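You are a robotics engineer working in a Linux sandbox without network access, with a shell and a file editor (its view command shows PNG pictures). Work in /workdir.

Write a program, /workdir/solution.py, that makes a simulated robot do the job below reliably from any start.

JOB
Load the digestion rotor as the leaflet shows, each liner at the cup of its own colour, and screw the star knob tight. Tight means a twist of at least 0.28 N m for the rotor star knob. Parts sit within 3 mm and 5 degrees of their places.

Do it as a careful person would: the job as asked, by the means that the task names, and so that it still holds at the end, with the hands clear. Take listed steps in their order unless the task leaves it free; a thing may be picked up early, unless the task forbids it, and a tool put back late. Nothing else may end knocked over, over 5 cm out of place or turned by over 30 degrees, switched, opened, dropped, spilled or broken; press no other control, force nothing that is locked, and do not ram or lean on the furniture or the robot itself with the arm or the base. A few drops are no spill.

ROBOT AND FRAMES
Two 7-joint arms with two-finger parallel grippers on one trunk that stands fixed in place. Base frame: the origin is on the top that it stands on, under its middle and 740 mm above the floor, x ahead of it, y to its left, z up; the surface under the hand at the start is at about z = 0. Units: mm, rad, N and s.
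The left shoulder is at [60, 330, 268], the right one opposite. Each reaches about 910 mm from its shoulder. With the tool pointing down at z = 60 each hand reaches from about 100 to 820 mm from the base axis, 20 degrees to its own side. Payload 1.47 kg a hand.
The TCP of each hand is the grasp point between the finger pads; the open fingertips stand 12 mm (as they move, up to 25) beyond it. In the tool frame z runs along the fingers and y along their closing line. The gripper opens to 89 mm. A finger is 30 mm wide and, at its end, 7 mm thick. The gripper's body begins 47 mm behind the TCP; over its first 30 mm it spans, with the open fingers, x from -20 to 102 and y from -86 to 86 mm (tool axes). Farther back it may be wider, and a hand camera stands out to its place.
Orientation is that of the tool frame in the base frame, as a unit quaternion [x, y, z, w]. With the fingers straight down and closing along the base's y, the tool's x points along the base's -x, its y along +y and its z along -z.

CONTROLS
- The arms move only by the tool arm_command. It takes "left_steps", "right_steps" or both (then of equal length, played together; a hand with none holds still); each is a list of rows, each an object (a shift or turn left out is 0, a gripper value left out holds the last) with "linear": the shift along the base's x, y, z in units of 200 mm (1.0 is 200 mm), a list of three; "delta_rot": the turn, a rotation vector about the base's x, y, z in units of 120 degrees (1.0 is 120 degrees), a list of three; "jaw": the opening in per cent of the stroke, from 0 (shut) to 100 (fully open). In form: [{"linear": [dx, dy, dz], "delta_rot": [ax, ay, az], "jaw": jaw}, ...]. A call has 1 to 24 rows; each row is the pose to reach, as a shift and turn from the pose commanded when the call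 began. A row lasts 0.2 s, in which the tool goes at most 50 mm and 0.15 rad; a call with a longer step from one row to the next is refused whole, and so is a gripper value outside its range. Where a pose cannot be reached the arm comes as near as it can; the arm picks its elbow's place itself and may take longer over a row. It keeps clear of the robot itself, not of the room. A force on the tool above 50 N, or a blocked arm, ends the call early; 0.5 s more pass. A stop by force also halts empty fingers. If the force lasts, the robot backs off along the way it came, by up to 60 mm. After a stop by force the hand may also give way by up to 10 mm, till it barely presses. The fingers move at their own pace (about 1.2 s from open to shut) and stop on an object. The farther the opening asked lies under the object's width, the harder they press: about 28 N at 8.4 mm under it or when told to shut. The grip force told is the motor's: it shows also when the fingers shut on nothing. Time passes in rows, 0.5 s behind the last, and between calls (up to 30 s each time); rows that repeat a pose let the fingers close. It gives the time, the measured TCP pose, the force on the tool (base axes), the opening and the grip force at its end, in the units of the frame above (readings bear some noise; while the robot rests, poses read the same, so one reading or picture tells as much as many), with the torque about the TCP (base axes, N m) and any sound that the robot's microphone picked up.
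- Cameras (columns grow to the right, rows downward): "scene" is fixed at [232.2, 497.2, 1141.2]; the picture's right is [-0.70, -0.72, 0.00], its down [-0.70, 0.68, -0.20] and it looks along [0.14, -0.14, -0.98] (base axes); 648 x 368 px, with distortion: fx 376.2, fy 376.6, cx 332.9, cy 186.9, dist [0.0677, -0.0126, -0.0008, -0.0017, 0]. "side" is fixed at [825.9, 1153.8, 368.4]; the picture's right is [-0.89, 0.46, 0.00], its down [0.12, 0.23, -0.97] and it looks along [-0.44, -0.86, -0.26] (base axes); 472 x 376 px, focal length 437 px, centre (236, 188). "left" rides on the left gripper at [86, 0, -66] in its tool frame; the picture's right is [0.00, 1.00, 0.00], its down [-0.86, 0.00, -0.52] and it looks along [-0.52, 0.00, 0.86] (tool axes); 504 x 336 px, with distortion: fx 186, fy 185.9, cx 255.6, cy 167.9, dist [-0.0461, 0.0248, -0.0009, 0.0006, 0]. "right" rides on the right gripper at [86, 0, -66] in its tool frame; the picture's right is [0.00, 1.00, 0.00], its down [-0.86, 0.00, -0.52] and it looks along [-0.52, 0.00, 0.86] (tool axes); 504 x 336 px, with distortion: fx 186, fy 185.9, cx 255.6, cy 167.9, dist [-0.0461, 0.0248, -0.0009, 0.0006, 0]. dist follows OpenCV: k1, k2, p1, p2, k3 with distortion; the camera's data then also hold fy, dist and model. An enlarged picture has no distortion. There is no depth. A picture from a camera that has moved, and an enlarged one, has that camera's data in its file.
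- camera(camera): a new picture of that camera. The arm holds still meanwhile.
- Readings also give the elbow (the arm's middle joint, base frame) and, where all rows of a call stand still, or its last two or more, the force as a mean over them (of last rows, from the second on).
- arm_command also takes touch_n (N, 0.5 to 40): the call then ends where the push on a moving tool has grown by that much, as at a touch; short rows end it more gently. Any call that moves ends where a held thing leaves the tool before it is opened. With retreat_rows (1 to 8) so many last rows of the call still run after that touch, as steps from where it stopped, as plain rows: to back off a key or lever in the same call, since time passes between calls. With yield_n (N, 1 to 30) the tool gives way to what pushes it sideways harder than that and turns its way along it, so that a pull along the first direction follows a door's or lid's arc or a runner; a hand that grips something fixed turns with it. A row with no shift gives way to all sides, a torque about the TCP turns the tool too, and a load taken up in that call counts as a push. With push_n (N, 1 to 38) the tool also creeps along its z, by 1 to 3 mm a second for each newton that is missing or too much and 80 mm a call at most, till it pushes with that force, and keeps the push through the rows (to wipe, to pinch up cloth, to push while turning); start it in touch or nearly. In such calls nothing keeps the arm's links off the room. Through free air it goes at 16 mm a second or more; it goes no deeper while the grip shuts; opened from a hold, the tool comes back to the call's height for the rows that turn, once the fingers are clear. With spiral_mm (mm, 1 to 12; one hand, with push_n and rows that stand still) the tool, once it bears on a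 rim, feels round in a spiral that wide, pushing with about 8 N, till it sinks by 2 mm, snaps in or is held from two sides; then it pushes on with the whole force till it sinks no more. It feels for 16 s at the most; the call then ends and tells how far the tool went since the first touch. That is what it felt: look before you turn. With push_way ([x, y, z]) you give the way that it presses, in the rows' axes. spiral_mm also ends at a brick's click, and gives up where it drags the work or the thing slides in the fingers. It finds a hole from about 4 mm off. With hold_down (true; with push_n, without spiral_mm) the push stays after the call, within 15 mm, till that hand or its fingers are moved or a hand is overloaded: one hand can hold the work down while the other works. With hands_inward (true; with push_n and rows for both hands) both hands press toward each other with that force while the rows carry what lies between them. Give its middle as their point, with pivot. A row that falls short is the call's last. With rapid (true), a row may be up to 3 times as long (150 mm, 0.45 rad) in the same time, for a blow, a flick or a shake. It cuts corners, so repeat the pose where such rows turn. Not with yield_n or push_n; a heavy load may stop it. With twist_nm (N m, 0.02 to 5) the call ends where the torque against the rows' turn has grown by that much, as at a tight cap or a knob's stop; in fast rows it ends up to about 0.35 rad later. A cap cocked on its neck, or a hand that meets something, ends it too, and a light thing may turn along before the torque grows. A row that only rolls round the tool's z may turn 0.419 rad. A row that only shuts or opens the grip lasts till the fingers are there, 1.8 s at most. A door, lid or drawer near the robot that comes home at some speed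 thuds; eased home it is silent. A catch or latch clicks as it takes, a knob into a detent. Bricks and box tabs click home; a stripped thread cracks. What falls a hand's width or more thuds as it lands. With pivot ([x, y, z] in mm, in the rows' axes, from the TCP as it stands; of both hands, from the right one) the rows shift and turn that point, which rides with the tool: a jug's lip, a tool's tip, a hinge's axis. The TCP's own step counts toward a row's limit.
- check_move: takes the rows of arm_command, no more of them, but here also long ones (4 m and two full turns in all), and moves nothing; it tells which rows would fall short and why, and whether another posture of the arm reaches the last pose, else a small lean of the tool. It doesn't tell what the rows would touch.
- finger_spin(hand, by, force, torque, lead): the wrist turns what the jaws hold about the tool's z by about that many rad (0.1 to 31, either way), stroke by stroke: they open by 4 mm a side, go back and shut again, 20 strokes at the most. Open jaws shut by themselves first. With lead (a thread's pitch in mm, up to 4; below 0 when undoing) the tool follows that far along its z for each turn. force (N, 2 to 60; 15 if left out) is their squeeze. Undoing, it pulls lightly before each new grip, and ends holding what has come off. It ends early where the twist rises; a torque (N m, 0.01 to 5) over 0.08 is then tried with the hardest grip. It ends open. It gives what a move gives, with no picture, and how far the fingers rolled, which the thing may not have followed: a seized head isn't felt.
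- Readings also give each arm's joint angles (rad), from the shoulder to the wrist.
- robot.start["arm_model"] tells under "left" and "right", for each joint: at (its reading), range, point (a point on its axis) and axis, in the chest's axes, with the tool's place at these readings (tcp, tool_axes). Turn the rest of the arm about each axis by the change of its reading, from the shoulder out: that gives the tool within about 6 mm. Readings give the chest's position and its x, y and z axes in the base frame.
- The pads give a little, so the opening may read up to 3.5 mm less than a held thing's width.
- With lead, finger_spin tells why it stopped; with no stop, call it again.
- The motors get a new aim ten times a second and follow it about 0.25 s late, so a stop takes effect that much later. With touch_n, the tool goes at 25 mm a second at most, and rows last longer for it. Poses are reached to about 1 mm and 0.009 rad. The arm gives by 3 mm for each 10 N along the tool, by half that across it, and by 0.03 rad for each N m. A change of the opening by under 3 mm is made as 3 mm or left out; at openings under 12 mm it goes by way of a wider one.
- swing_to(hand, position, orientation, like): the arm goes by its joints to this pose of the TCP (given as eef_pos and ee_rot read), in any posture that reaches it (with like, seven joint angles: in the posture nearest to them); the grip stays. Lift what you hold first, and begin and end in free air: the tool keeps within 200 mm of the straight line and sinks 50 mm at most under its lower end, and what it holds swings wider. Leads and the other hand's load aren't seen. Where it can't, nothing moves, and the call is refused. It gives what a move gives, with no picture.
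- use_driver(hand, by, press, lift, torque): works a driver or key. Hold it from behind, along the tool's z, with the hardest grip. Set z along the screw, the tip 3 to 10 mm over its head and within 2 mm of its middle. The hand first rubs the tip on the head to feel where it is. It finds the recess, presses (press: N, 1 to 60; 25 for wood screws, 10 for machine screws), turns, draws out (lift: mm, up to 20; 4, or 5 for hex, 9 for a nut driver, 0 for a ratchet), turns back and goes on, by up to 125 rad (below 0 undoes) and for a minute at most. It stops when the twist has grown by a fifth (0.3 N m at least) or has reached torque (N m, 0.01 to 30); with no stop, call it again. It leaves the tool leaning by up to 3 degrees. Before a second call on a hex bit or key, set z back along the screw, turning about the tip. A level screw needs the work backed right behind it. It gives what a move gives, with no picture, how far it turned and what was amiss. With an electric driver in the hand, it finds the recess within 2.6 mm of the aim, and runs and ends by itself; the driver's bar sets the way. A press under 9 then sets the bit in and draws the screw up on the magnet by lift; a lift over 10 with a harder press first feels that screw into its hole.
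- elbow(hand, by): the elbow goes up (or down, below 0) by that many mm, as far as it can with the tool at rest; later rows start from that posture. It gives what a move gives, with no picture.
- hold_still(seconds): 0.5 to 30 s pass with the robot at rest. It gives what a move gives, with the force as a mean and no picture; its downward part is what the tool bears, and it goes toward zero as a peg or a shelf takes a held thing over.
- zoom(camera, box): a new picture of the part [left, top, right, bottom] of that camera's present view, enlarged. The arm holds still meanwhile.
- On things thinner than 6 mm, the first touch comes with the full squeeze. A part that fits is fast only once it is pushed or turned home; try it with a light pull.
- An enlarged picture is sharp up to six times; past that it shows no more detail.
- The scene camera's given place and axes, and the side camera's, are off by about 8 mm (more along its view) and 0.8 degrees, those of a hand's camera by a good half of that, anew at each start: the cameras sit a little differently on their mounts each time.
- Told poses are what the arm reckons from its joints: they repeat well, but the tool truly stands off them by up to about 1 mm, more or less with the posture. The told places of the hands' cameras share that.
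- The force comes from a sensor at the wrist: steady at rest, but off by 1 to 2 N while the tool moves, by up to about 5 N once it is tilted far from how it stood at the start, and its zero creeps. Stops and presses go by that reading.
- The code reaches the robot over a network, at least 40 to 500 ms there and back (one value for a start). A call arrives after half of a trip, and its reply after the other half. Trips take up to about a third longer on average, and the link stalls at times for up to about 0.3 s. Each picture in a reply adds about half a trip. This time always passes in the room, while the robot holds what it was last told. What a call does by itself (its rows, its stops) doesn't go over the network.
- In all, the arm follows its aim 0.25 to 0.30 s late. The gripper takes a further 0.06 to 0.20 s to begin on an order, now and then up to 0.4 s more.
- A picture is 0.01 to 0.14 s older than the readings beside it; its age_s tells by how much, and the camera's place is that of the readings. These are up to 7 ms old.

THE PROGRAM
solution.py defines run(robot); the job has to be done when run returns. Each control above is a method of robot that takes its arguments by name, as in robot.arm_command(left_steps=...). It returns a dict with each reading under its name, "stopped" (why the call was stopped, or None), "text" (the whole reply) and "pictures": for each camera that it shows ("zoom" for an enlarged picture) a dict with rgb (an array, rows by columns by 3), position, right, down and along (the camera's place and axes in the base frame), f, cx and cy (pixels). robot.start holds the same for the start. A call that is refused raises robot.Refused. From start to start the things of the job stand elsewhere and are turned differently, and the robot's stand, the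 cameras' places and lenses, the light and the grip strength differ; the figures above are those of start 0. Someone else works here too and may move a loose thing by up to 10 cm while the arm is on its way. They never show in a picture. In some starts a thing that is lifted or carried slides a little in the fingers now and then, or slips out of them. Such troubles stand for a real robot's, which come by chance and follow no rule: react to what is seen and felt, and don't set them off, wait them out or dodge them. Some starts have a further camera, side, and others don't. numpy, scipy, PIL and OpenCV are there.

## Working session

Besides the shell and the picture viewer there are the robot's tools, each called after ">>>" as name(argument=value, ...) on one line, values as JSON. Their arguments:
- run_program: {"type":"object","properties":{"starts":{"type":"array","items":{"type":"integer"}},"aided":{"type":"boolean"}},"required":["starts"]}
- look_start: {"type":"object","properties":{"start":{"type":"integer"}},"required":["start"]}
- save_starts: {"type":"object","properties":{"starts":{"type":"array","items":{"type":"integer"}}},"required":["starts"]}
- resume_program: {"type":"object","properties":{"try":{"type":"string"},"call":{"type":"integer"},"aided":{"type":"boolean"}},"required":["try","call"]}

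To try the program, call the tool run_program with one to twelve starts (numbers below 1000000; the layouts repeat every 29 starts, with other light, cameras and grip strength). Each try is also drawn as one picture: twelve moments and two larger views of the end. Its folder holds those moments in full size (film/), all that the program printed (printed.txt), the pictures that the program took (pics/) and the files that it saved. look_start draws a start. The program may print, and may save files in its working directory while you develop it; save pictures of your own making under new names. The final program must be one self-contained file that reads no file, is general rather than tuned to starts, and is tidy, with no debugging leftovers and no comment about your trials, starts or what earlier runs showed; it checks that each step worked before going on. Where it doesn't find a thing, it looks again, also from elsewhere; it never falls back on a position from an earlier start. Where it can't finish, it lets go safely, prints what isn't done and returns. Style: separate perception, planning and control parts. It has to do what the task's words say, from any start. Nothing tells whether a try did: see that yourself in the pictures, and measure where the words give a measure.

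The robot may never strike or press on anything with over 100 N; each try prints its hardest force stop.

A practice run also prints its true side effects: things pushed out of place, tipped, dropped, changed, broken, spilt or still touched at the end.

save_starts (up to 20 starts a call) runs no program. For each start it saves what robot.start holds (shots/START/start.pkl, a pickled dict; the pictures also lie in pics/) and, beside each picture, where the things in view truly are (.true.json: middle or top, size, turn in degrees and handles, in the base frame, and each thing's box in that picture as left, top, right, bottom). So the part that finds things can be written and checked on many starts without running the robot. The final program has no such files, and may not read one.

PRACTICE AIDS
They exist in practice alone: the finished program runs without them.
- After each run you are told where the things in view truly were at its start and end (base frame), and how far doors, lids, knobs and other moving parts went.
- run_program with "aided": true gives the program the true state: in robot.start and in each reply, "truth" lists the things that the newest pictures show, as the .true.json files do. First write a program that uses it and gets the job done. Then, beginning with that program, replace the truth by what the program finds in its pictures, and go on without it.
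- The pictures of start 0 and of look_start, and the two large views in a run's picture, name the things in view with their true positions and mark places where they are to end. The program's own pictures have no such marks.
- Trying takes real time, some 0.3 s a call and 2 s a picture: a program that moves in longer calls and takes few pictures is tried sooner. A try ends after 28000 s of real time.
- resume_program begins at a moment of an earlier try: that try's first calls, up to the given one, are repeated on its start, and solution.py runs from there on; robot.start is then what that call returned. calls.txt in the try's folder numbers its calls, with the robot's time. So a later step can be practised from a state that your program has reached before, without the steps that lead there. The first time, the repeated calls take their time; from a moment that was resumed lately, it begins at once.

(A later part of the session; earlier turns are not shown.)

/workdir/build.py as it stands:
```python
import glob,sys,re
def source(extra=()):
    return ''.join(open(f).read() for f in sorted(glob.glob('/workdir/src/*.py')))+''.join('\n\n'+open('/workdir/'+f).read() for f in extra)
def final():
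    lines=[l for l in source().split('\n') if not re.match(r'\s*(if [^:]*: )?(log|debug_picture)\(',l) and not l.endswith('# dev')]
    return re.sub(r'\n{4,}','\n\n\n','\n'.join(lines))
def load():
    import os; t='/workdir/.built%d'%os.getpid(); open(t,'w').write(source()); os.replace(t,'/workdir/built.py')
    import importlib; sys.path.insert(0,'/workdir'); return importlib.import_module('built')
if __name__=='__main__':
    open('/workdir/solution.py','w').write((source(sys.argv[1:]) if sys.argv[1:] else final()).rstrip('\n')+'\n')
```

>>> run_program(starts=[382,383,384,385,386,387,388,389,390,391,392,393])

```text
start 382: the program ran to its end; ended at 188 s after 121 calls; force stops 0; side effects: none; picture: runs/085_start382/film.png
truly, at the start (base frame, mm): digestion rotor middle [273.0, 273.0, 84.0], turned -37.0 degrees; pressure sleeve middle [444.0, 191.0, 42.0], turned -41.0 degrees; red banded liner middle [299.0, -135.0, 52.0], turned 17.0 degrees; liner lid middle [495.0, 394.0, 14.0], turned 142.0 degrees; pressure sleeve middle [394.0, 420.0, 42.0], turned -157.0 degrees; yellow banded liner middle [230.0, 16.0, 52.0], turned -136.0 degrees; liner lid middle [414.0, 100.0, 14.0], turned 135.0 degrees; pressure sleeve middle [476.0, 303.0, 42.0], turned -126.0 degrees; green banded liner middle [341.0, 24.0, 52.0], turned 2.0 degrees; liner lid middle [366.0, 147.0, 14.0], turned -35.0 degrees; pressure sleeve middle [736.0, 240.0, 42.0], turned 134.0 degrees; blue banded liner middle [182.0, -25.0, 52.0], turned 49.0 degrees; liner lid middle [117.0, 193.0, 14.0], turned -104.0 degrees; rotor clamping cross middle [760.0, 418.0, 15.0], turned 116.0 degrees; rotor star knob middle [162.0, -134.0, 11.0], turned 6.0 degrees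; leaflet middle [547.0, 14.0, 133.0], turned -137.0 degrees
truly, at the end (base frame, mm): digestion rotor middle [336.0, 314.0, 84.0], turned -37.0 degrees; pressure sleeve middle [444.0, 191.0, 42.0], turned -41.0 degrees; red banded liner middle [299.0, -135.0, 52.0], turned 17.0 degrees; liner lid middle [495.0, 394.0, 14.0], turned 142.0 degrees; pressure sleeve middle [393.0, 419.0, 42.0], turned -157.0 degrees; yellow banded liner middle [230.0, 16.0, 52.0], turned -136.0 degrees; liner lid middle [414.0, 100.0, 14.0], turned 135.0 degrees; pressure sleeve middle [476.0, 303.0, 42.0], turned -126.0 degrees; green banded liner middle [341.0, 24.0, 52.0], turned 2.0 degrees; liner lid middle [366.0, 147.0, 14.0], turned -35.0 degrees; pressure sleeve middle [736.0, 240.0, 42.0], turned 134.0 degrees; blue banded liner middle [182.0, -25.0, 52.0], turned 49.0 degrees; liner lid middle [117.0, 193.0, 14.0], turned -104.0 degrees; rotor clamping cross middle [760.0, 418.0, 15.0], turned 116.0 degrees; rotor star knob middle [162.0, -134.0, 11.0], turned 6.0 degrees
sleeve at the red cup: the robot refused a move: it found no way there; nothing moved
sleeve at the red cup: the robot refused a move: it found no way there; nothing moved
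sleeve at the red cup: the robot refused a move: it found no way there; nothing moved
sleeve at the red cup: the robot refused a move: it found no way there; nothing moved
sleeve at the red cup: the robot refused a move: it found no way there; nothing moved
sleeve at the red cup: the robot refused a move: it found no way there; nothing moved
sleeve at the red cup: the robot refused a move: it found no way there; nothing moved
sleeve at the red cup: the robot refused a move: it found no way there; nothing moved
sleeve at the red cup: the robot refused a move: it found no way there; nothing moved
sleeve at the red cup: the robot refused a move: it found no way there; nothing moved
Stopped because 10 tries at one step failed. Not done: sleeve at the red cup, sleeve at the blue cup, sleeve at the yellow cup, sleeve at the green cup, liner at the red cup, liner at the blue cup, liner at the yellow cup, liner at the green cup, lid at the red cup, lid at the blue cup, lid at the yellow cup, lid at the green cup, cross, knob, tightening the knob.

start 383: the program ran to its end; ended at 696 s after 460 calls; force stops 0; side effects: none; picture: runs/085_start383/film.png
truly, at the start (base frame, mm): digestion rotor middle [333.0, 281.0, 84.0], turned -4.0 degrees; pressure sleeve middle [94.0, 245.0, 42.0], turned 168.0 degrees; red banded liner middle [402.0, 52.0, 52.0], turned -44.0 degrees; liner lid middle [201.0, 568.0, 14.0], turned 46.0 degrees; pressure sleeve middle [166.0, 312.0, 42.0], turned -7.0 degrees; yellow banded liner middle [337.0, 112.0, 52.0], turned -136.0 degrees; liner lid middle [163.0, 227.0, 14.0], turned 8.0 degrees; pressure sleeve middle [258.0, 460.0, 42.0], turned -120.0 degrees; green banded liner middle [405.0, 137.0,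 52.0], turned -53.0 degrees; liner lid middle [71.0, 154.0, 14.0], turned 60.0 degrees; pressure sleeve middle [510.0, 554.0, 42.0], turned -63.0 degrees; blue banded liner middle [268.0, 60.0, 52.0], turned -174.0 degrees; liner lid middle [457.0, -62.0, 14.0], turned 103.0 degrees; rotor clamping cross middle [248.0, 680.0, 15.0], turned -89.0 degrees; rotor star knob middle [230.0, -28.0, 11.0], turned -87.0 degrees; weighing paper box middle [628.0, -320.0, 25.0], turned -84.0 degrees
truly, at the end (base frame, mm): digestion rotor middle [333.0, 281.0, 84.0], turned -4.0 degrees; pressure sleeve middle [376.0, 317.0, 56.0], turned -111.0 degrees; red banded liner middle [291.0, 244.0, 66.0], turned -104.0 degrees; liner lid middle [297.0, 324.0, 124.0], turned 37.0 degrees; pressure sleeve middle [370.0, 238.0, 56.0], turned -16.0 degrees; yellow banded liner middle [370.0, 238.0, 66.0], turned -105.0 degrees; liner lid middle [370.0, 238.0, 124.0], turned 39.0 degrees; pressure sleeve middle [291.0, 245.0, 56.0], turned 81.0 degrees; green banded liner middle [375.0, 318.0, 66.0], turned -14.0 degrees; liner lid middle [376.0, 318.0, 124.0], turned 131.0 degrees; pressure sleeve middle [297.0, 323.0, 56.0], turned -2.0 degrees; blue banded liner middle [297.0, 323.0, 66.0], turned -31.0 degrees; liner lid middle [291.0, 244.0, 124.0], turned 64.0 degrees; rotor clamping cross middle [333.0, 281.0, 138.0], turned 176.0 degrees; rotor star knob middle [333.0, 281.0, 164.0], turned -30.0 degrees
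The rotor is loaded and the knob tightened to 0.46 N m.

start 384: the program ran to its end; ended at 932 s after 498 calls; force stops 0; side effects: none; picture: runs/085_start384/film.png
truly, at the start (base frame, mm): digestion rotor middle [316.0, 218.0, 84.0], turned -134.0 degrees; pressure sleeve middle [475.0, 258.0, 42.0], turned -18.0 degrees; red banded liner middle [244.0, -77.0, 52.0], turned -40.0 degrees; liner lid middle [144.0, 202.0, 14.0], turned 0.0 degrees; pressure sleeve middle [495.0, 583.0, 42.0], turned 145.0 degrees; yellow banded liner middle [398.0, 52.0, 52.0], turned -145.0 degrees; liner lid middle [564.0, 216.0, 14.0], turned -47.0 degrees; pressure sleeve middle [526.0, 378.0, 42.0], turned -127.0 degrees; green banded liner middle [268.0, 60.0, 52.0], turned -161.0 degrees; liner lid middle [453.0, 359.0, 14.0], turned -137.0 degrees; pressure sleeve middle [297.0, 415.0, 42.0], turned 116.0 degrees; blue banded liner middle [210.0, 23.0, 52.0], turned -2.0 degrees; liner lid middle [19.0, 174.0, 14.0], turned 29.0 degrees; rotor clamping cross middle [636.0, 459.0, 15.0], turned -139.0 degrees; rotor star knob middle [160.0, 97.0, 11.0], turned 82.0 degrees; leaflet middle [591.0, 27.0, 133.0], turned -133.0 degrees
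truly, at the end (base frame, mm): digestion rotor middle [316.0, 219.0, 84.0], turned -135.0 degrees; pressure sleeve middle [261.0, 218.0, 56.0], turned -146.0 degrees; red banded liner middle [316.0, 275.0, 66.0], turned 88.0 degrees; liner lid middle [318.0, 162.0, 124.0], turned 31.0 degrees; pressure sleeve middle [316.0, 275.0, 56.0], turned -155.0 degrees; yellow banded liner middle [261.0, 218.0, 66.0], turned 112.0 degrees; liner lid middle [316.0, 275.0, 124.0], turned -37.0 degrees; pressure sleeve middle [317.0, 162.0, 56.0], turned 143.0 degrees; green banded liner middle [318.0, 162.0, 66.0], turned -164.0 degrees; liner lid middle [261.0, 217.0, 124.0], turned 104.0 degrees; pressure sleeve middle [373.0, 219.0, 56.0], turned 45.0 degrees; blue banded liner middle [373.0, 219.0, 66.0], turned 37.0 degrees; liner lid middle [373.0, 219.0, 124.0], turned 105.0 degrees; rotor clamping cross middle [317.0, 218.0, 138.0], turned -135.0 degrees; rotor star knob middle [316.0, 219.0, 164.0], turned 151.0 degrees
sleeve at the blue cup: a move was stopped: stopped in row 6 (left hand): the held thing left the tool; the commanded pose is now the measured one
sleeve at the blue cup: a move was stopped: stopped in row 6 (left hand): the held thing left the tool; the commanded pose is now the measured one
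lid at the blue cup: the part is no longer where it was
The rotor is loaded and the knob tightened to 0.46 N m.

start 385: the program ran to its end; ended at 845 s after 485 calls; force stops 0; side effects: none; picture: runs/085_start385/film.png
truly, at the start (base frame, mm): digestion rotor middle [348.0, 206.0, 84.0], turned -131.0 degrees; pressure sleeve middle [118.0, 213.0, 42.0], turned -32.0 degrees; red banded liner middle [194.0, -61.0, 52.0], turned -132.0 degrees; liner lid middle [665.0, 344.0, 14.0], turned -56.0 degrees; pressure sleeve middle [557.0, 395.0, 42.0], turned -90.0 degrees; yellow banded liner middle [232.0, 129.0, 52.0], turned -71.0 degrees; liner lid middle [324.0, 31.0, 14.0], turned -73.0 degrees; pressure sleeve middle [401.0, 413.0, 42.0], turned -140.0 degrees; green banded liner middle [247.0, 20.0, 52.0], turned 179.0 degrees; liner lid middle [56.0, 157.0, 14.0], turned -169.0 degrees; pressure sleeve middle [409.0, 62.0, 42.0], turned -27.0 degrees; blue banded liner middle [135.0, 83.0, 52.0], turned -71.0 degrees; liner lid middle [313.0, -44.0, 14.0], turned -142.0 degrees; rotor clamping cross middle [738.0, 529.0, 15.0], turned -93.0 degrees; rotor star knob middle [45.0, -79.0, 11.0], turned 40.0 degrees; leaflet middle [553.0, 2.0, 133.0], turned -133.0 degrees
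truly, at the end (base frame, mm): digestion rotor middle [348.0, 206.0, 84.0], turned -132.0 degrees; pressure sleeve middle [404.0, 208.0, 56.0], turned 11.0 degrees; red banded liner middle [345.0, 262.0, 66.0], turned 4.0 degrees; liner lid middle [292.0, 203.0, 124.0], turned -172.0 degrees; pressure sleeve middle [292.0, 203.0, 56.0], turned 113.0 degrees; yellow banded liner middle [292.0, 203.0, 66.0], turned -168.0 degrees; liner lid middle [346.0, 262.0, 124.0], turned -10.0 degrees; pressure sleeve middle [345.0, 262.0, 56.0], turned -97.0 degrees; green banded liner middle [351.0, 149.0, 66.0], turned -180.0 degrees; liner lid middle [405.0, 208.0, 124.0], turned -126.0 degrees; pressure sleeve middle [351.0, 149.0, 56.0], turned -94.0 degrees; blue banded liner middle [404.0, 208.0, 66.0], turned -20.0 degrees; liner lid middle [351.0, 149.0, 124.0], turned -99.0 degrees; rotor clamping cross middle [348.0, 206.0, 138.0], turned 138.0 degrees; rotor star knob middle [348.0, 206.0, 164.0], turned 82.0 degrees
The rotor is loaded and the knob tightened to 0.48 N m.

start 386: the program ran to its end; ended at 812 s after 511 calls; force stops 0; side effects: none; picture: runs/085_start386/film.png
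truly, at the start (base frame, mm): digestion rotor middle [308.0, 208.0, 84.0], turned -147.0 degrees; pressure sleeve middle [565.0, 362.0, 42.0], turned -98.0 degrees; red banded liner middle [275.0, -99.0, 52.0], turned 28.0 degrees; liner lid middle [460.0, 517.0, 14.0], turned -128.0 degrees; pressure sleeve middle [453.0, 329.0, 42.0], turned 44.0 degrees; yellow banded liner middle [251.0, 24.0, 52.0], turned -151.0 degrees; liner lid middle [458.0, 121.0, 14.0], turned -163.0 degrees; pressure sleeve middle [661.0, 366.0, 42.0], turned 56.0 degrees; green banded liner middle [183.0, -18.0, 52.0], turned 132.0 degrees; liner lid middle [500.0, 267.0, 14.0], turned -18.0 degrees; pressure sleeve middle [591.0, 244.0, 42.0], turned -125.0 degrees; blue banded liner middle [75.0, 69.0, 52.0], turned 107.0 degrees; liner lid middle [148.0, 107.0, 14.0], turned 155.0 degrees; rotor clamping cross middle [628.0, 541.0, 15.0], turned 156.0 degrees; rotor star knob middle [89.0, -160.0, 11.0], turned -6.0 degrees; leaflet middle [557.0, 0.0, 133.0], turned -135.0 degrees
truly, at the end (base frame, mm): digestion rotor middle [308.0, 208.0, 84.0], turned -148.0 degrees; pressure sleeve middle [321.0, 263.0, 56.0], turned -20.0 degrees; red banded liner middle [321.0, 263.0, 66.0], turned 65.0 degrees; liner lid middle [254.0, 220.0, 124.0], turned 69.0 degrees; pressure sleeve middle [297.0, 153.0, 56.0], turned -48.0 degrees; yellow banded liner middle [254.0, 220.0, 66.0], turned 118.0 degrees; liner lid middle [321.0, 262.0, 124.0], turned -146.0 degrees; pressure sleeve middle [254.0, 220.0, 56.0], turned -106.0 degrees; green banded liner middle [296.0, 152.0, 66.0], turned 136.0 degrees; liner lid middle [297.0, 153.0, 124.0], turned -51.0 degrees; pressure sleeve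 middle [364.0, 196.0, 56.0], turned -128.0 degrees; blue banded liner middle [364.0, 195.0, 66.0], turned 176.0 degrees; liner lid middle [364.0, 195.0, 124.0], turned -157.0 degrees; rotor clamping cross middle [309.0, 207.0, 138.0], turned 122.0 degrees; rotor star knob middle [308.0, 208.0, 164.0], turned 36.0 degrees
The rotor is loaded and the knob tightened to 0.45 N m.

start 387: the program ran to its end; ended at 1113 s after 578 calls; force stops 0; side effects: none; picture: runs/085_start387/film.png
truly, at the start (base frame, mm): digestion rotor middle [269.0, -314.0, 84.0], turned -85.0 degrees; pressure sleeve middle [55.0, -191.0, 42.0], turned -14.0 degrees; red banded liner middle [517.0, -553.0, 52.0], turned 91.0 degrees; liner lid middle [480.0, 27.0, 14.0], turned 24.0 degrees; pressure sleeve middle [441.0, -254.0, 42.0], turned -38.0 degrees; yellow banded liner middle [328.0, -488.0, 52.0], turned -135.0 degrees; liner lid middle [119.0, -125.0, 14.0], turned 67.0 degrees; pressure sleeve middle [402.0, -151.0, 42.0], turned -97.0 degrees; green banded liner middle [408.0, -521.0, 52.0], turned -69.0 degrees; liner lid middle [407.0, -408.0, 14.0], turned -27.0 degrees; pressure sleeve middle [222.0, -75.0, 42.0], turned 65.0 degrees; blue banded liner middle [246.0, -536.0, 52.0], turned -107.0 degrees; liner lid middle [245.0, -605.0, 14.0], turned 75.0 degrees; rotor clamping cross middle [142.0, 83.0, 15.0], turned -20.0 degrees; rotor star knob middle [449.0, -665.0, 11.0], turned 23.0 degrees; leaflet middle [592.0, -295.0, 133.0], turned -92.0 degrees
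truly, at the end (base frame, mm): digestion rotor middle [268.0, -315.0, 84.0], turned -86.0 degrees; pressure sleeve middle [311.0, -352.0, 56.0], turned -114.0 degrees; red banded liner middle [225.0, -278.0, 66.0], turned -90.0 degrees; liner lid middle [305.0, -273.0, 124.0], turned -6.0 degrees; pressure sleeve middle [304.0, -273.0, 56.0], turned -50.0 degrees; yellow banded liner middle [231.0, -357.0, 66.0], turned 136.0 degrees; liner lid middle [311.0, -352.0, 124.0], turned -15.0 degrees; pressure sleeve middle [231.0, -357.0, 56.0], turned 123.0 degrees; green banded liner middle [311.0, -352.0, 66.0], turned 106.0 degrees; liner lid middle [231.0, -357.0, 124.0], turned -85.0 degrees; pressure sleeve middle [225.0, -278.0, 56.0], turned 113.0 degrees; blue banded liner middle [304.0, -273.0, 66.0], turned -43.0 degrees; liner lid middle [226.0, -278.0, 124.0], turned -140.0 degrees; rotor clamping cross middle [268.0, -315.0, 138.0], turned -86.0 degrees; rotor star knob middle [268.0, -315.0, 164.0], turned 75.0 degrees
liner at the green cup: a move was stopped: stopped in row 4 (right hand): the held thing left the tool; the commanded pose is now the measured one
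lid at the red cup: the part is no longer where it was
The rotor is loaded and the knob tightened to 0.45 N m.

start 388: the program ran to its end; ended at 690 s after 451 calls; force stops 0; side effects: none; picture: runs/085_start388/film.png
truly, at the start (base frame, mm): digestion rotor middle [339.0, 173.0, 84.0], turned -136.0 degrees; pressure sleeve middle [519.0, 282.0, 42.0], turned -72.0 degrees; red banded liner middle [283.0, -123.0, 52.0], turned -7.0 degrees; liner lid middle [413.0, 410.0, 14.0], turned 63.0 degrees; pressure sleeve middle [473.0, 444.0, 42.0], turned -34.0 degrees; yellow banded liner middle [258.0, 58.0, 52.0], turned -120.0 degrees; liner lid middle [193.0, 393.0, 14.0], turned -107.0 degrees; pressure sleeve middle [399.0, 599.0, 42.0], turned 139.0 degrees; green banded liner middle [302.0, -15.0, 52.0], turned 84.0 degrees; liner lid middle [469.0, 225.0, 14.0], turned -36.0 degrees; pressure sleeve middle [449.0, 357.0, 42.0], turned -52.0 degrees; blue banded liner middle [68.0, 70.0, 52.0], turned 94.0 degrees; liner lid middle [45.0, 158.0, 14.0], turned 100.0 degrees; rotor clamping cross middle [635.0, 462.0, 15.0], turned 161.0 degrees; rotor star knob middle [239.0, -71.0, 11.0], turned 163.0 degrees; leaflet middle [562.0, 5.0, 133.0], turned -132.0 degrees
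truly, at the end (base frame, mm): digestion rotor middle [339.0, 173.0, 84.0], turned -136.0 degrees; pressure sleeve middle [340.0, 229.0, 56.0], turned 16.0 degrees; red banded liner middle [340.0, 228.0, 66.0], turned 41.0 degrees; liner lid middle [340.0, 228.0, 124.0], turned 82.0 degrees; pressure sleeve middle [284.0, 173.0, 56.0], turned 165.0 degrees; yellow banded liner middle [284.0, 173.0, 66.0], turned 150.0 degrees; liner lid middle [396.0, 172.0, 124.0], turned -162.0 degrees; pressure sleeve middle [396.0, 172.0, 56.0], turned 88.0 degrees; green banded liner middle [338.0, 116.0, 66.0], turned 84.0 degrees; liner lid middle [284.0, 173.0, 124.0], turned -137.0 degrees; pressure sleeve middle [338.0, 116.0, 56.0], turned -143.0 degrees; blue banded liner middle [396.0, 172.0, 66.0], turned 176.0 degrees; liner lid middle [338.0, 116.0, 124.0], turned 119.0 degrees; rotor clamping cross middle [339.0, 173.0, 138.0], turned 134.0 degrees; rotor star knob middle [339.0, 173.0, 164.0], turned -138.0 degrees
The rotor is loaded and the knob tightened to 0.48 N m.

start 389: the program ran to its end; ended at 1014 s after 623 calls; force stops 0; side effects: none; picture: runs/085_start389/film.png
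truly, at the start (base frame, mm): digestion rotor middle [253.0, 204.0, 84.0], turned -66.0 degrees; pressure sleeve middle [377.0, 88.0, 42.0], turned 38.0 degrees; red banded liner middle [162.0, -63.0, 52.0], turned -68.0 degrees; liner lid middle [370.0, 355.0, 14.0], turned 99.0 degrees; pressure sleeve middle [446.0, 234.0, 42.0], turned -117.0 degrees; yellow banded liner middle [196.0, -14.0, 52.0], turned 60.0 degrees; liner lid middle [563.0, 280.0, 14.0], turned 94.0 degrees; pressure sleeve middle [471.0, 166.0, 42.0], turned 122.0 degrees; green banded liner middle [322.0, -31.0, 52.0], turned -64.0 degrees; liner lid middle [192.0, 413.0, 14.0], turned -52.0 degrees; pressure sleeve middle [450.0, 445.0, 42.0], turned -35.0 degrees; blue banded liner middle [252.0, -96.0, 52.0], turned -78.0 degrees; liner lid middle [86.0, 147.0, 14.0], turned -91.0 degrees; rotor clamping cross middle [606.0, 464.0, 15.0], turned -144.0 degrees; rotor star knob middle [35.0, -132.0, 11.0], turned -67.0 degrees; leaflet middle [511.0, -62.0, 133.0], turned -135.0 degrees
truly, at the end (base frame, mm): digestion rotor middle [253.0, 204.0, 84.0], turned -67.0 degrees; pressure sleeve middle [273.0, 256.0, 56.0], turned 126.0 degrees; red banded liner middle [201.0, 225.0, 66.0], turned 174.0 degrees; liner lid middle [201.0, 225.0, 124.0], turned -40.0 degrees; pressure sleeve middle [233.0, 152.0, 56.0], turned 176.0 degrees; yellow banded liner middle [233.0, 152.0, 66.0], turned 57.0 degrees; liner lid middle [274.0, 256.0, 124.0], turned 105.0 degrees; pressure sleeve middle [305.0, 183.0, 56.0], turned 111.0 degrees; green banded liner middle [305.0, 183.0, 66.0], turned -33.0 degrees; liner lid middle [306.0, 183.0, 124.0], turned -102.0 degrees; pressure sleeve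 middle [201.0, 225.0, 56.0], turned -168.0 degrees; blue banded liner middle [273.0, 256.0, 66.0], turned 23.0 degrees; liner lid middle [233.0, 152.0, 124.0], turned -62.0 degrees; rotor clamping cross middle [253.0, 204.0, 138.0], turned -157.0 degrees; rotor star knob middle [253.0, 204.0, 164.0], turned 146.0 degrees
liner at the red cup: a move was stopped: stopped in row 4 (left hand): the held thing left the tool; the commanded pose is now the measured one
liner at the red cup: a move was stopped: stopped in row 5 (left hand): the held thing left the tool; the commanded pose is now the measured one
liner at the red cup: the way down to the part is not free
lid at the green cup: the part is no longer where it was
The rotor is loaded and the knob tightened to 0.47 N m.

start 390: the program ran to its end; ended at 726 s after 470 calls; force stops 0; side effects: none; picture: runs/085_start390/film.png
truly, at the start (base frame, mm): digestion rotor middle [184.0, 174.0, 84.0], turned -47.0 degrees; pressure sleeve middle [436.0, 273.0, 42.0], turned -38.0 degrees; red banded liner middle [231.0, -88.0, 52.0], turned -71.0 degrees; liner lid middle [347.0, 413.0, 14.0], turned -135.0 degrees; pressure sleeve middle [334.0, 248.0, 42.0], turned -47.0 degrees; yellow banded liner middle [157.0, -48.0, 52.0], turned -114.0 degrees; liner lid middle [386.0, 98.0, 14.0], turned 175.0 degrees; pressure sleeve middle [372.0, 319.0, 42.0], turned -129.0 degrees; green banded liner middle [308.0, -9.0, 52.0], turned 38.0 degrees; liner lid middle [168.0, -135.0, 14.0], turned -97.0 degrees; pressure sleeve middle [584.0, 238.0, 42.0], turned -116.0 degrees; blue banded liner middle [85.0, 39.0, 52.0], turned 34.0 degrees; liner lid middle [242.0, 10.0, 14.0], turned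 -77.0 degrees; rotor clamping cross middle [554.0, 485.0, 15.0], turned -64.0 degrees; rotor star knob middle [97.0, -104.0, 11.0], turned 11.0 degrees; leaflet middle [500.0, -44.0, 133.0], turned -133.0 degrees
truly, at the end (base frame, mm): digestion rotor middle [186.0, 177.0, 84.0], turned -52.0 degrees; pressure sleeve middle [241.0, 169.0, 56.0], turned -66.0 degrees; red banded liner middle [130.0, 184.0, 66.0], turned 162.0 degrees; liner lid middle [242.0, 169.0, 124.0], turned 168.0 degrees; pressure sleeve middle [193.0, 232.0, 56.0], turned 26.0 degrees; yellow banded liner middle [179.0, 121.0, 66.0], turned -102.0 degrees; liner lid middle [130.0, 184.0, 124.0], turned 78.0 degrees; pressure sleeve middle [130.0, 184.0, 56.0], turned 15.0 degrees; green banded liner middle [241.0, 169.0, 66.0], turned 63.0 degrees; liner lid middle [179.0, 121.0, 124.0], turned -104.0 degrees; pressure sleeve middle [179.0, 121.0, 56.0], turned -163.0 degrees; blue banded liner middle [193.0, 232.0, 66.0], turned -113.0 degrees; liner lid middle [193.0, 232.0, 124.0], turned 6.0 degrees; rotor clamping cross middle [186.0, 176.0, 138.0], turned -142.0 degrees; rotor star knob middle [186.0, 177.0, 164.0], turned -3.0 degrees
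The rotor is loaded and the knob tightened to 0.45 N m.

start 391: the program ran to its end; ended at 814 s after 488 calls; force stops 0; side effects: none; picture: runs/085_start391/film.png
truly, at the start (base frame, mm): digestion rotor middle [355.0, -229.0, 84.0], turned -51.0 degrees; pressure sleeve middle [59.0, -202.0, 42.0], turned 25.0 degrees; red banded liner middle [707.0, -241.0, 52.0], turned -88.0 degrees; liner lid middle [433.0, -92.0, 14.0], turned -166.0 degrees; pressure sleeve middle [281.0, -65.0, 42.0], turned 150.0 degrees; yellow banded liner middle [470.0, -328.0, 52.0], turned -174.0 degrees; liner lid middle [246.0, -374.0, 14.0], turned -35.0 degrees; pressure sleeve middle [234.0, -141.0, 42.0], turned 5.0 degrees; green banded liner middle [540.0, -242.0, 52.0], turned -41.0 degrees; liner lid middle [632.0, -292.0, 14.0], turned -59.0 degrees; pressure sleeve middle [177.0, -38.0, 42.0], turned -112.0 degrees; blue banded liner middle [554.0, -372.0, 52.0], turned -147.0 degrees; liner lid middle [402.0, -405.0, 14.0], turned 143.0 degrees; rotor clamping cross middle [162.0, 133.0, 15.0], turned 85.0 degrees; rotor star knob middle [698.0, -458.0, 11.0], turned -10.0 degrees; leaflet middle [564.0, 0.0, 133.0], turned -44.0 degrees
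truly, at the end (base frame, mm): digestion rotor middle [355.0, -229.0, 84.0], turned -52.0 degrees; pressure sleeve middle [412.0, -235.0, 56.0], turned -41.0 degrees; red banded liner middle [300.0, -222.0, 66.0], turned 9.0 degrees; liner lid middle [349.0, -286.0, 124.0], turned 138.0 degrees; pressure sleeve middle [300.0, -223.0, 56.0], turned -117.0 degrees; yellow banded liner middle [349.0, -286.0, 66.0], turned 101.0 degrees; liner lid middle [412.0, -235.0, 124.0], turned -2.0 degrees; pressure sleeve middle [362.0, -174.0, 56.0], turned 8.0 degrees; green banded liner middle [412.0, -235.0, 66.0], turned -35.0 degrees; liner lid middle [300.0, -222.0, 124.0], turned 58.0 degrees; pressure sleeve middle [349.0, -285.0, 56.0], turned 113.0 degrees; blue banded liner middle [362.0, -174.0, 66.0], turned -99.0 degrees; liner lid middle [362.0, -173.0, 124.0], turned -167.0 degrees; rotor clamping cross middle [356.0, -229.0, 138.0], turned 128.0 degrees; rotor star knob middle [355.0, -229.0, 164.0], turned 23.0 degrees
liner at the yellow cup: a move was stopped: stopped in row 4 (right hand): the held thing left the tool; the commanded pose is now the measured one
lid at the blue cup: the part is no longer where it was
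The rotor is loaded and the knob tightened to 0.49 N m.

start 392: the program ran to its end; ended at 699 s after 463 calls; force stops 0; side effects: none; picture: runs/085_start392/film.png
truly, at the start (base frame, mm): digestion rotor middle [333.0, 221.0, 84.0], turned -127.0 degrees; pressure sleeve middle [404.0, 86.0, 42.0], turned -74.0 degrees; red banded liner middle [205.0, -49.0, 52.0], turned 38.0 degrees; liner lid middle [555.0, 320.0, 14.0], turned 100.0 degrees; pressure sleeve middle [252.0, 414.0, 42.0], turned 92.0 degrees; yellow banded liner middle [204.0, 88.0, 52.0], turned -155.0 degrees; liner lid middle [429.0, 410.0, 14.0], turned -22.0 degrees; pressure sleeve middle [517.0, 186.0, 42.0], turned -174.0 degrees; green banded liner middle [369.0, 28.0, 52.0], turned -72.0 degrees; liner lid middle [273.0, 11.0, 14.0], turned -88.0 degrees; pressure sleeve middle [632.0, 233.0, 42.0], turned 96.0 degrees; blue banded liner middle [169.0, 6.0, 52.0], turned 77.0 degrees; liner lid middle [156.0, 135.0, 14.0], turned 97.0 degrees; rotor clamping cross middle [489.0, 543.0, 15.0], turned -8.0 degrees; rotor star knob middle [255.0, -130.0, 11.0], turned 113.0 degrees; leaflet middle [529.0, -26.0, 133.0], turned -135.0 degrees
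truly, at the end (base frame, mm): digestion rotor middle [333.0, 221.0, 84.0], turned -127.0 degrees; pressure sleeve middle [389.0, 229.0, 56.0], turned -6.0 degrees; red banded liner middle [326.0, 277.0, 66.0], turned 174.0 degrees; liner lid middle [341.0, 166.0, 124.0], turned 86.0 degrees; pressure sleeve middle [341.0, 166.0, 56.0], turned -21.0 degrees; yellow banded liner middle [278.0, 213.0, 66.0], turned 121.0 degrees; liner lid middle [326.0, 277.0, 124.0], turned 6.0 degrees; pressure sleeve middle [326.0, 277.0, 56.0], turned -78.0 degrees; green banded liner middle [341.0, 166.0, 66.0], turned -72.0 degrees; liner lid middle [278.0, 213.0, 124.0], turned -140.0 degrees; pressure sleeve middle [278.0, 213.0, 56.0], turned 3.0 degrees; blue banded liner middle [389.0, 228.0, 66.0], turned 137.0 degrees; liner lid middle [389.0, 228.0, 124.0], turned 144.0 degrees; rotor clamping cross middle [334.0, 221.0, 138.0], turned -37.0 degrees; rotor star knob middle [333.0, 221.0, 164.0], turned -134.0 degrees
lid at the yellow cup: the part is no longer where it was
The rotor is loaded and the knob tightened to 0.46 N m.

start 393: the program ran to its end; ended at 734 s after 461 calls; force stops 0; side effects: none; picture: runs/085_start393/film.png
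truly, at the start (base frame, mm): digestion rotor middle [341.0, 211.0, 84.0], turned -137.0 degrees; pressure sleeve middle [693.0, 246.0, 42.0], turned -31.0 degrees; red banded liner middle [245.0, -77.0, 52.0], turned 136.0 degrees; liner lid middle [398.0, 334.0, 14.0], turned -139.0 degrees; pressure sleeve middle [574.0, 246.0, 42.0], turned 144.0 degrees; yellow banded liner middle [100.0, 171.0, 52.0], turned -64.0 degrees; liner lid middle [603.0, 356.0, 14.0], turned -76.0 degrees; pressure sleeve middle [633.0, 431.0, 42.0], turned 99.0 degrees; green banded liner middle [370.0, 42.0, 52.0], turned -135.0 degrees; liner lid middle [221.0, 356.0, 14.0], turned -173.0 degrees; pressure sleeve middle [263.0, 434.0, 42.0], turned 97.0 degrees; blue banded liner middle [228.0, 100.0, 52.0], turned -117.0 degrees; liner lid middle [297.0, -17.0, 14.0], turned 28.0 degrees; rotor clamping cross middle [497.0, 562.0, 15.0], turned 86.0 degrees; rotor star knob middle [132.0, -91.0, 11.0], turned -158.0 degrees; leaflet middle [531.0, -16.0, 133.0], turned -134.0 degrees
truly, at the end (base frame, mm): digestion rotor middle [341.0, 211.0, 84.0], turned -137.0 degrees; pressure sleeve middle [343.0, 267.0, 56.0], turned -13.0 degrees; red banded liner middle [343.0, 267.0, 66.0], turned -102.0 degrees; liner lid middle [339.0, 156.0, 124.0], turned 169.0 degrees; pressure sleeve middle [285.0, 213.0, 56.0], turned 12.0 degrees; yellow banded liner middle [285.0, 213.0, 66.0], turned -146.0 degrees; liner lid middle [343.0, 267.0, 124.0], turned -48.0 degrees; pressure sleeve middle [397.0, 209.0, 56.0], turned 77.0 degrees; green banded liner middle [339.0, 156.0, 66.0], turned -146.0 degrees; liner lid middle [397.0, 209.0, 124.0], turned 152.0 degrees; pressure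 sleeve middle [339.0, 156.0, 56.0], turned -9.0 degrees; blue banded liner middle [397.0, 209.0, 66.0], turned -77.0 degrees; liner lid middle [285.0, 213.0, 124.0], turned -34.0 degrees; rotor clamping cross middle [341.0, 211.0, 138.0], turned 43.0 degrees; rotor star knob middle [341.0, 211.0, 164.0], turned -118.0 degrees
The rotor is loaded and the knob tightened to 0.47 N m.
```

View /workdir/runs/085_start382/film.png

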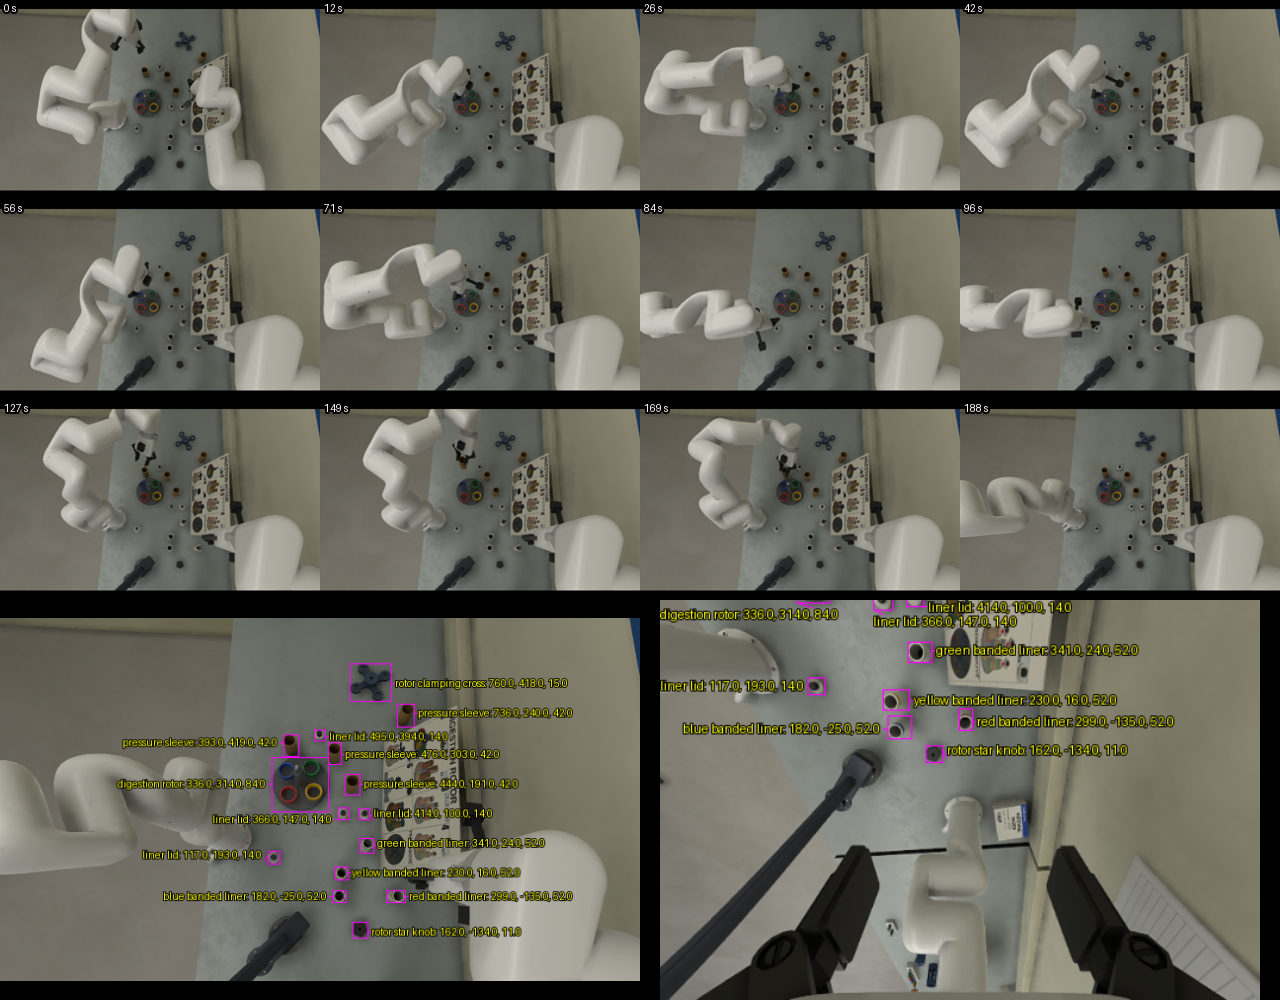

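```bash
cd /workdir; cat runs/085_start382/calls.txt | awk '{printf "%s %s %s; ", $1, $2, $4}'; echo; cat runs/085_start382/printed.txt | head -5; python3 build.py dev_log.py
```

```text
1 3.8 swing_to; 2 5.6 swing_to; 3 7.4 swing_to; 4 10.4 arm_command; 5 11.7 elbow; 6 11.9 zoom; 7 15.9 arm_command; 8 16.1 zoom; 9 20.5 arm_command; 10 22.0 elbow; 11 22.2 zoom; 12 26.2 arm_command; 13 27.4 elbow; 14 27.6 zoom; 15 30.0 arm_command; 16 31.3 elbow; 17 31.5 camera; 18 33.9 zoom; 19 34.3 zoom; 20 34.7 zoom; 21 35.0 zoom; 22 35.3 zoom; 23 35.7 zoom; 24 36.1 zoom; 25 36.4 zoom; 26 36.9 zoom; 27 37.3 zoom; 28 37.8 zoom; 29 38.1 zoom; 30 41.6 arm_command; 31 42.8 elbow; 32 43.1 camera; 33 44.0 zoom; 34 44.4 zoom; 35 44.8 zoom; 36 48.5 arm_command; 37 49.8 elbow; 38 50.0 camera; 39 51.2 zoom; 40 51.6 zoom; 41 52.0 zoom; 42 52.5 zoom; 43 52.8 zoom; 44 56.4 arm_command; 45 57.9 elbow; 46 58.1 camera; 47 59.0 zoom; 48 60.5 arm_command; 49 60.7 camera; 50 64.7 arm_command; 51 64.9 camera; 52 65.7 zoom; 53 69.4 arm_command; 54 70.8 elbow; 55 71.0 camera; 56 74.8 arm_command; 57 76.2 elbow; 58 76.4 camera; 59 80.0 arm_command; 60 80.2 camera; 61 84.0 arm_command; 62 85.5 elbow; 63 85.7 camera; 64 86.4 zoom; 65 90.1 arm_command; 66 91.8 elbow; 67 92.0 camera; 68 95.7 arm_command; 69 97.0 elbow; 70 97.2 camera; 71 98.0 zoom; 72 119.3 arm_command; 73 123.7 arm_command; 74 124.9 elbow; 75 125.1 camera; 76 125.5 check_move; 77 126.8 arm_command; 78 131.5 arm_command; 79 131.7 zoom; 80 133.6 arm_command; 81 133.8 zoom; 82 135.5 arm_command; 83 136.8 arm_command; 84 138.8 arm_command; 85 140.0 elbow; 86 141.5 arm_command; 87 141.7 camera; 88 142.5 camera; 89 143.4 camera; 90 144.2 camera; 91 145.0 camera; 92 145.9 camera; 93 146.8 camera; 94 147.6 camera; 95 148.5 camera; 96 149.3 zoom; 97 153.9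 zoom; 98 158.4 zoom; 99 169.3 arm_command; 100 170.5 arm_command; 101 172.0 arm_command; 102 173.7 arm_command; 103 175.7 arm_command; 104 179.3 swing_to; 105 181.5 swing_to; 106 183.9 swing_to; 107 186.3 swing_to; 108 188.0 swing_to; 
sleeve at the red cup: the robot refused a move: it found no way there; nothing moved
sleeve at the red cup: the robot refused a move: it found no way there; nothing moved
sleeve at the red cup: the robot refused a move: it found no way there; nothing moved
sleeve at the red cup: the robot refused a move: it found no way there; nothing moved
sleeve at the red cup: the robot refused a move: it found no way there; nothing moved
```

>>> run_program(starts=[382])

```text
start 382: the program ran to its end; ended at 185 s after 124 calls; force stops 0; side effects: none; picture: runs/086_start382/film.png
truly, at the start (base frame, mm): digestion rotor middle [273.0, 273.0, 84.0], turned -37.0 degrees; pressure sleeve middle [444.0, 191.0, 42.0], turned -41.0 degrees; red banded liner middle [299.0, -135.0, 52.0], turned 17.0 degrees; liner lid middle [495.0, 394.0, 14.0], turned 142.0 degrees; pressure sleeve middle [394.0, 420.0, 42.0], turned -157.0 degrees; yellow banded liner middle [230.0, 16.0, 52.0], turned -136.0 degrees; liner lid middle [414.0, 100.0, 14.0], turned 135.0 degrees; pressure sleeve middle [476.0, 303.0, 42.0], turned -126.0 degrees; green banded liner middle [341.0, 24.0, 52.0], turned 2.0 degrees; liner lid middle [366.0, 147.0, 14.0], turned -35.0 degrees; pressure sleeve middle [736.0, 240.0, 42.0], turned 134.0 degrees; blue banded liner middle [182.0, -25.0, 52.0], turned 49.0 degrees; liner lid middle [117.0, 193.0, 14.0], turned -104.0 degrees; rotor clamping cross middle [760.0, 418.0, 15.0], turned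 116.0 degrees; rotor star knob middle [162.0, -134.0, 11.0], turned 6.0 degrees; leaflet middle [547.0, 14.0, 133.0], turned -137.0 degrees
truly, at the end (base frame, mm): digestion rotor middle [273.0, 273.0, 84.0], turned -37.0 degrees; pressure sleeve middle [444.0, 191.0, 42.0], turned -41.0 degrees; red banded liner middle [299.0, -135.0, 52.0], turned 17.0 degrees; liner lid middle [495.0, 394.0, 14.0], turned 142.0 degrees; pressure sleeve middle [393.0, 420.0, 42.0], turned -158.0 degrees; yellow banded liner middle [230.0, 16.0, 52.0], turned -136.0 degrees; liner lid middle [414.0, 100.0, 14.0], turned 135.0 degrees; pressure sleeve middle [476.0, 303.0, 42.0], turned -126.0 degrees; green banded liner middle [341.0, 24.0, 52.0], turned 2.0 degrees; liner lid middle [366.0, 147.0, 14.0], turned -35.0 degrees; pressure sleeve middle [736.0, 240.0, 42.0], turned 134.0 degrees; blue banded liner middle [182.0, -25.0, 52.0], turned 49.0 degrees; liner lid middle [117.0, 193.0, 14.0], turned -104.0 degrees; rotor clamping cross middle [760.0, 418.0, 15.0], turned 116.0 degrees; rotor star knob middle [162.0, -134.0, 11.0], turned 6.0 degrees
sleeve at the red cup: the robot refused a move: it found no way there; nothing moved
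sleeve at the red cup: the robot refused a move: it found no way there; nothing moved
sleeve at the red cup: the robot refused a move: it found no way there; nothing moved
sleeve at the red cup: the robot refused a move: it found no way there; nothing moved
sleeve at the red cup: the robot refused a move: it found no way there; nothing moved
sleeve at the red cup: the robot refused a move: it found no way there; nothing moved
sleeve at the red cup: the robot refused a move: it found no way there; nothing moved
sleeve at the red cup: the robot refused a move: it found no way there; nothing moved
sleeve at the red cup: the robot refused a move: it found no way there; nothing moved
sleeve at the red cup: the robot refused a move: it found no way there; nothing moved
Stopped because 10 tries at one step failed. Not done: sleeve at the red cup, sleeve at the blue cup, sleeve at the yellow cup, sleeve at the green cup, liner at the red cup, liner at the blue cup, liner at the yellow cup, liner at the green cup, lid at the red cup, lid at the blue cup, lid at the yellow cup, lid at the green cup, cross, knob, tightening the knob.
real 107 s, cpu 43 s, calls 124
```

```bash
cd /workdir && sed -n '/parts \[/,$p' runs/086_start382/log.txt | cut -c1-260; tail -32 runs/086_start382/joints.txt | cut -d' ' -f1-8
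```

```text
 75 parts [[sleeve None [446.00 191.00]] [sleeve None [477.00 303.00]] [sleeve None [395.00 423.00]] [lid None [365.00 148.00]] [lid None [413.00 100.00]] [liner green [341.00 24.00]] [lid None [494.00 395.00]] [cross None [760.00 418.00]] [lid None [117.00 19
 75 choice left -14.74 True
 78     [call 78 elbow] None 
 78 elbow raised 70.00 49.83 [ 1.66 -0.2  -1.85  1.99 -0.13  1.63  0.14]
 78 arrived left [ 1.66 -0.2  -1.85  1.99 -0.13  1.63  0.14] 
 79 pick sleeve None [392.63 419.66   0.  ] moved [-2.25 -3.01  0.  ] 0.94 [  0.26 348.24  94.49  -0.    -0.     0.52   0.  ]
 80 TEXT every row is in reach
 83 confirm sleeve 0.95 [ 0.21  0.39 -0.74] 1.00
 83    pic 1
 85 confirm sleeve 0.93 [ 0.05  0.17 -0.71] 1.00
 85    pic 2
 86 gripped 39.60 25.0 [ 0.6  0.4 -0.3]
 88 put sleeve at the red cup 0.58 [ -0.41 171.78 109.6   -1.11  -0.     0.52   0.  ]
 89 TRACE 
 89 PRINT sleeve at the red cup: the robot refused a move: it found no way there; nothing moved
 91 put sleeve at the red cup -3.80 [ -0.41 169.82 109.6   -1.63  -0.     0.52   0.  ]
 92 TRACE 
 92 PRINT sleeve at the red cup: the robot refused a move: it found no way there; nothing moved
 93 put sleeve at the red cup -7.42 [ -0.41 171.78 109.6   -1.11  -0.     0.52   0.  ]
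 94 TRACE 
 94 PRINT sleeve at the red cup: the robot refused a move: it found no way there; nothing moved
 95 put sleeve at the red cup -8.21 [ -0.41 171.16 109.6   -1.29  -0.     0.52   0.  ]
 96 TRACE 
 96 PRINT sleeve at the red cup: the robot refused a move: it found no way there; nothing moved
 97 put sleeve at the red cup -10.20 [ -0.39 173.96 109.6   -0.08  -0.     0.52   0.  ]
 98 TRACE 
 98 PRINT sleeve at the red cup: the robot refused a move: it found no way there; nothing moved
 99 put sleeve at the red cup -11.80 [ -0.41 169.82 109.6   -1.63  -0.     0.52   0.  ]
100 TRACE 
100 PRINT sleeve at the red cup: the robot refused a move: it found no way there; nothing moved
101 put sleeve at the red cup -12.45 [ -0.37 171.78 109.6    1.11   0.     0.52  -0.  ]
102 TRACE 
102 PRINT sleeve at the red cup: the robot refused a move: it found no way there; nothing moved
103 put sleeve at the red cup -15.42 [ -0.41 171.78 109.6   -1.11  -0.     0.52   0.  ]
104 TRACE 
104 PRINT sleeve at the red cup: the robot refused a move: it found no way there; nothing moved
105 put sleeve at the red cup -16.21 [ -0.41 171.16 109.6   -1.29  -0.     0.52   0.  ]
106 TRACE 
106 PRINT sleeve at the red cup: the robot refused a move: it found no way there; nothing moved
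107 put sleeve at the red cup -18.20 [ -0.39 173.96 109.6   -0.08  -0.     0.52   0.  ]
108 TRACE 
108 PRINT sleeve at the red cup: the robot refused a move: it found no way there; nothing moved
108 PRINT Stopped because 10 tries at one step failed. Not done: sleeve at the red cup, sleeve at the blue cup, sleeve at the yellow cup, sleeve at the green cup, liner at the red cup, liner at the blue cup, liner at the yellow cup, liner at the green cup, lid
109 held 0.90 shift [-0.45  0.23 -0.  ] turn [0.21 0.27 0.  ] gap 39.60
109    pic 3
109 set down sleeve [393.77 420.26   0.  ] 0.00 [  0.27 349.71  95.62   0.08  -0.01   0.52   0.  ]
111 held 0.91 shift [-0.27  0.03 -0.01] turn [0.06 0.15 0.  ] gap 39.60
111    pic 4
111 set down sleeve [393.77 420.26   0.  ] 0.00 [  0.26 349.77  95.63  -0.09  -0.01   0.52   0.  ]
113 held 0.91 shift [-0.01 -0.   -0.07] turn [ 0.03 -0.    0.  ] gap 39.60
113    pic 5
113 set down sleeve [393.77 420.26   0.  ] 0.00 [  0.27 349.61  95.7    0.25  -0.01   0.52   0.  ]
115     [call 115 arm_command] stopped in row 7 (left hand): the force on the tool changed by as much as was asked; the commanded pose now lies on the row's line, as far along as the tool got 
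115 TEXT stopped in row 7 (left hand): the force on the tool changed by as much as was asked; the commanded pose now lies on the row's line, as far along as the tool got
120 swung left [ 0.03 -0.01 -0.79  1.7  -0.01  1.87  0.01] [-0.06 -0.42 -0.34]
121 swung left [-0.24 -0.01 -1.03  1.57 -0.01  1.89  0.  ] [-0.24 -0.1  -0.18]
122 swung left [-1.55  0.01 -0.23  1.44 -0.    1.9  -0.  ] [ 0.39 -0.04  0.08]
123 swung left [-2.15  0.05 -0.14  1.28  0.01  1.92 -0.01] [-0.05  0.29 -0.06]
124 swung left [-2.39  0.11 -0.45  1.12  0.05  1.93 -0.04] [ 0.16  1.19 -0.4 ]
124 arrived left [-2.39  0.11 -0.45  1.12  0.05  1.93 -0.04] 
56 0.995 -1.028 -0.401 2.456 -0.344 1.672 -0.264
57 0.976 -1.023 -0.393 2.457 -0.335 1.667 -0.278
59 1.445 -1.237 -0.559 2.419 -0.541 1.859 -1.391
60 0.279 -0.906 -0.014 2.478 -0.005 1.569 -2.194
62 0.819 -1.258 0.197 2.566 0.19 1.824 -2.597
63 0.939 -1.239 0.154 2.569 0.145 1.806 -2.501
65 0.387 -1.367 0.321 2.541 0.335 1.934 -1.491
66 0.962 -1.237 0.143 2.569 0.138 1.803 -1.028
69 0.365 -1.372 0.325 2.539 0.342 1.941 -0.016
70 1.176 -1.216 0.059 2.573 0.056 1.784 0.634
72 0.59 -1.309 0.272 2.553 0.271 1.874 1.627
73 1.175 -1.215 0.063 2.573 0.058 1.785 2.089
76 1.171 -1.216 0.065 2.573 0.058 1.785 2.087
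77 1.548 -0.791 -1.477 1.948 -0.52 1.813 0.576
78 1.658 -0.199 -1.855 1.986 -0.131 1.632 0.14
81 1.63 -0.161 -1.834 2.004 -0.11 1.618 0.12
82 1.799 -0.4 -1.984 2.138 -0.3 1.395 0.276
84 1.827 -0.457 -2.026 2.157 -0.344 1.339 0.309
86 1.826 -0.456 -2.025 2.159 -0.344 1.339 0.309
87 1.805 -0.433 -1.998 2.149 -0.323 1.363 0.295
88 1.635 -0.169 -1.833 2.002 -0.119 1.623 0.126
90 1.609 -0.138 -1.813 1.976 -0.096 1.662 0.103
115 1.833 -0.468 -2.019 2.152 -0.361 1.353 0.321
116 1.831 -0.468 -2.019 2.152 -0.361 1.353 0.321
117 1.831 -0.468 -2.019 2.152 -0.361 1.353 0.321
118 1.723 -0.353 -1.895 2.103 -0.262 1.47 0.253
119 1.518 -0.038 -1.756 1.805 -0.03 1.855 0.03
120 0.031 -0.009 -0.792 1.695 -0.007 1.874 0.005
121 -0.237 -0.01 -1.028 1.574 -0.009 1.89 0.003
122 -1.548 0.007 -0.229 1.443 -0.003 1.897 -0.002
123 -2.154 0.049 -0.14 1.285 0.005 1.916 -0.009
124 -2.393 0.106 -0.452 1.119 0.051 1.929 -0.035
```

>>> save_starts(starts=[382])

```text
shots/382: start.pkl, pics/000_scene.true.json, pics/000_right.true.json, pics/000_left.true.json, pics/000_side.true.json
```

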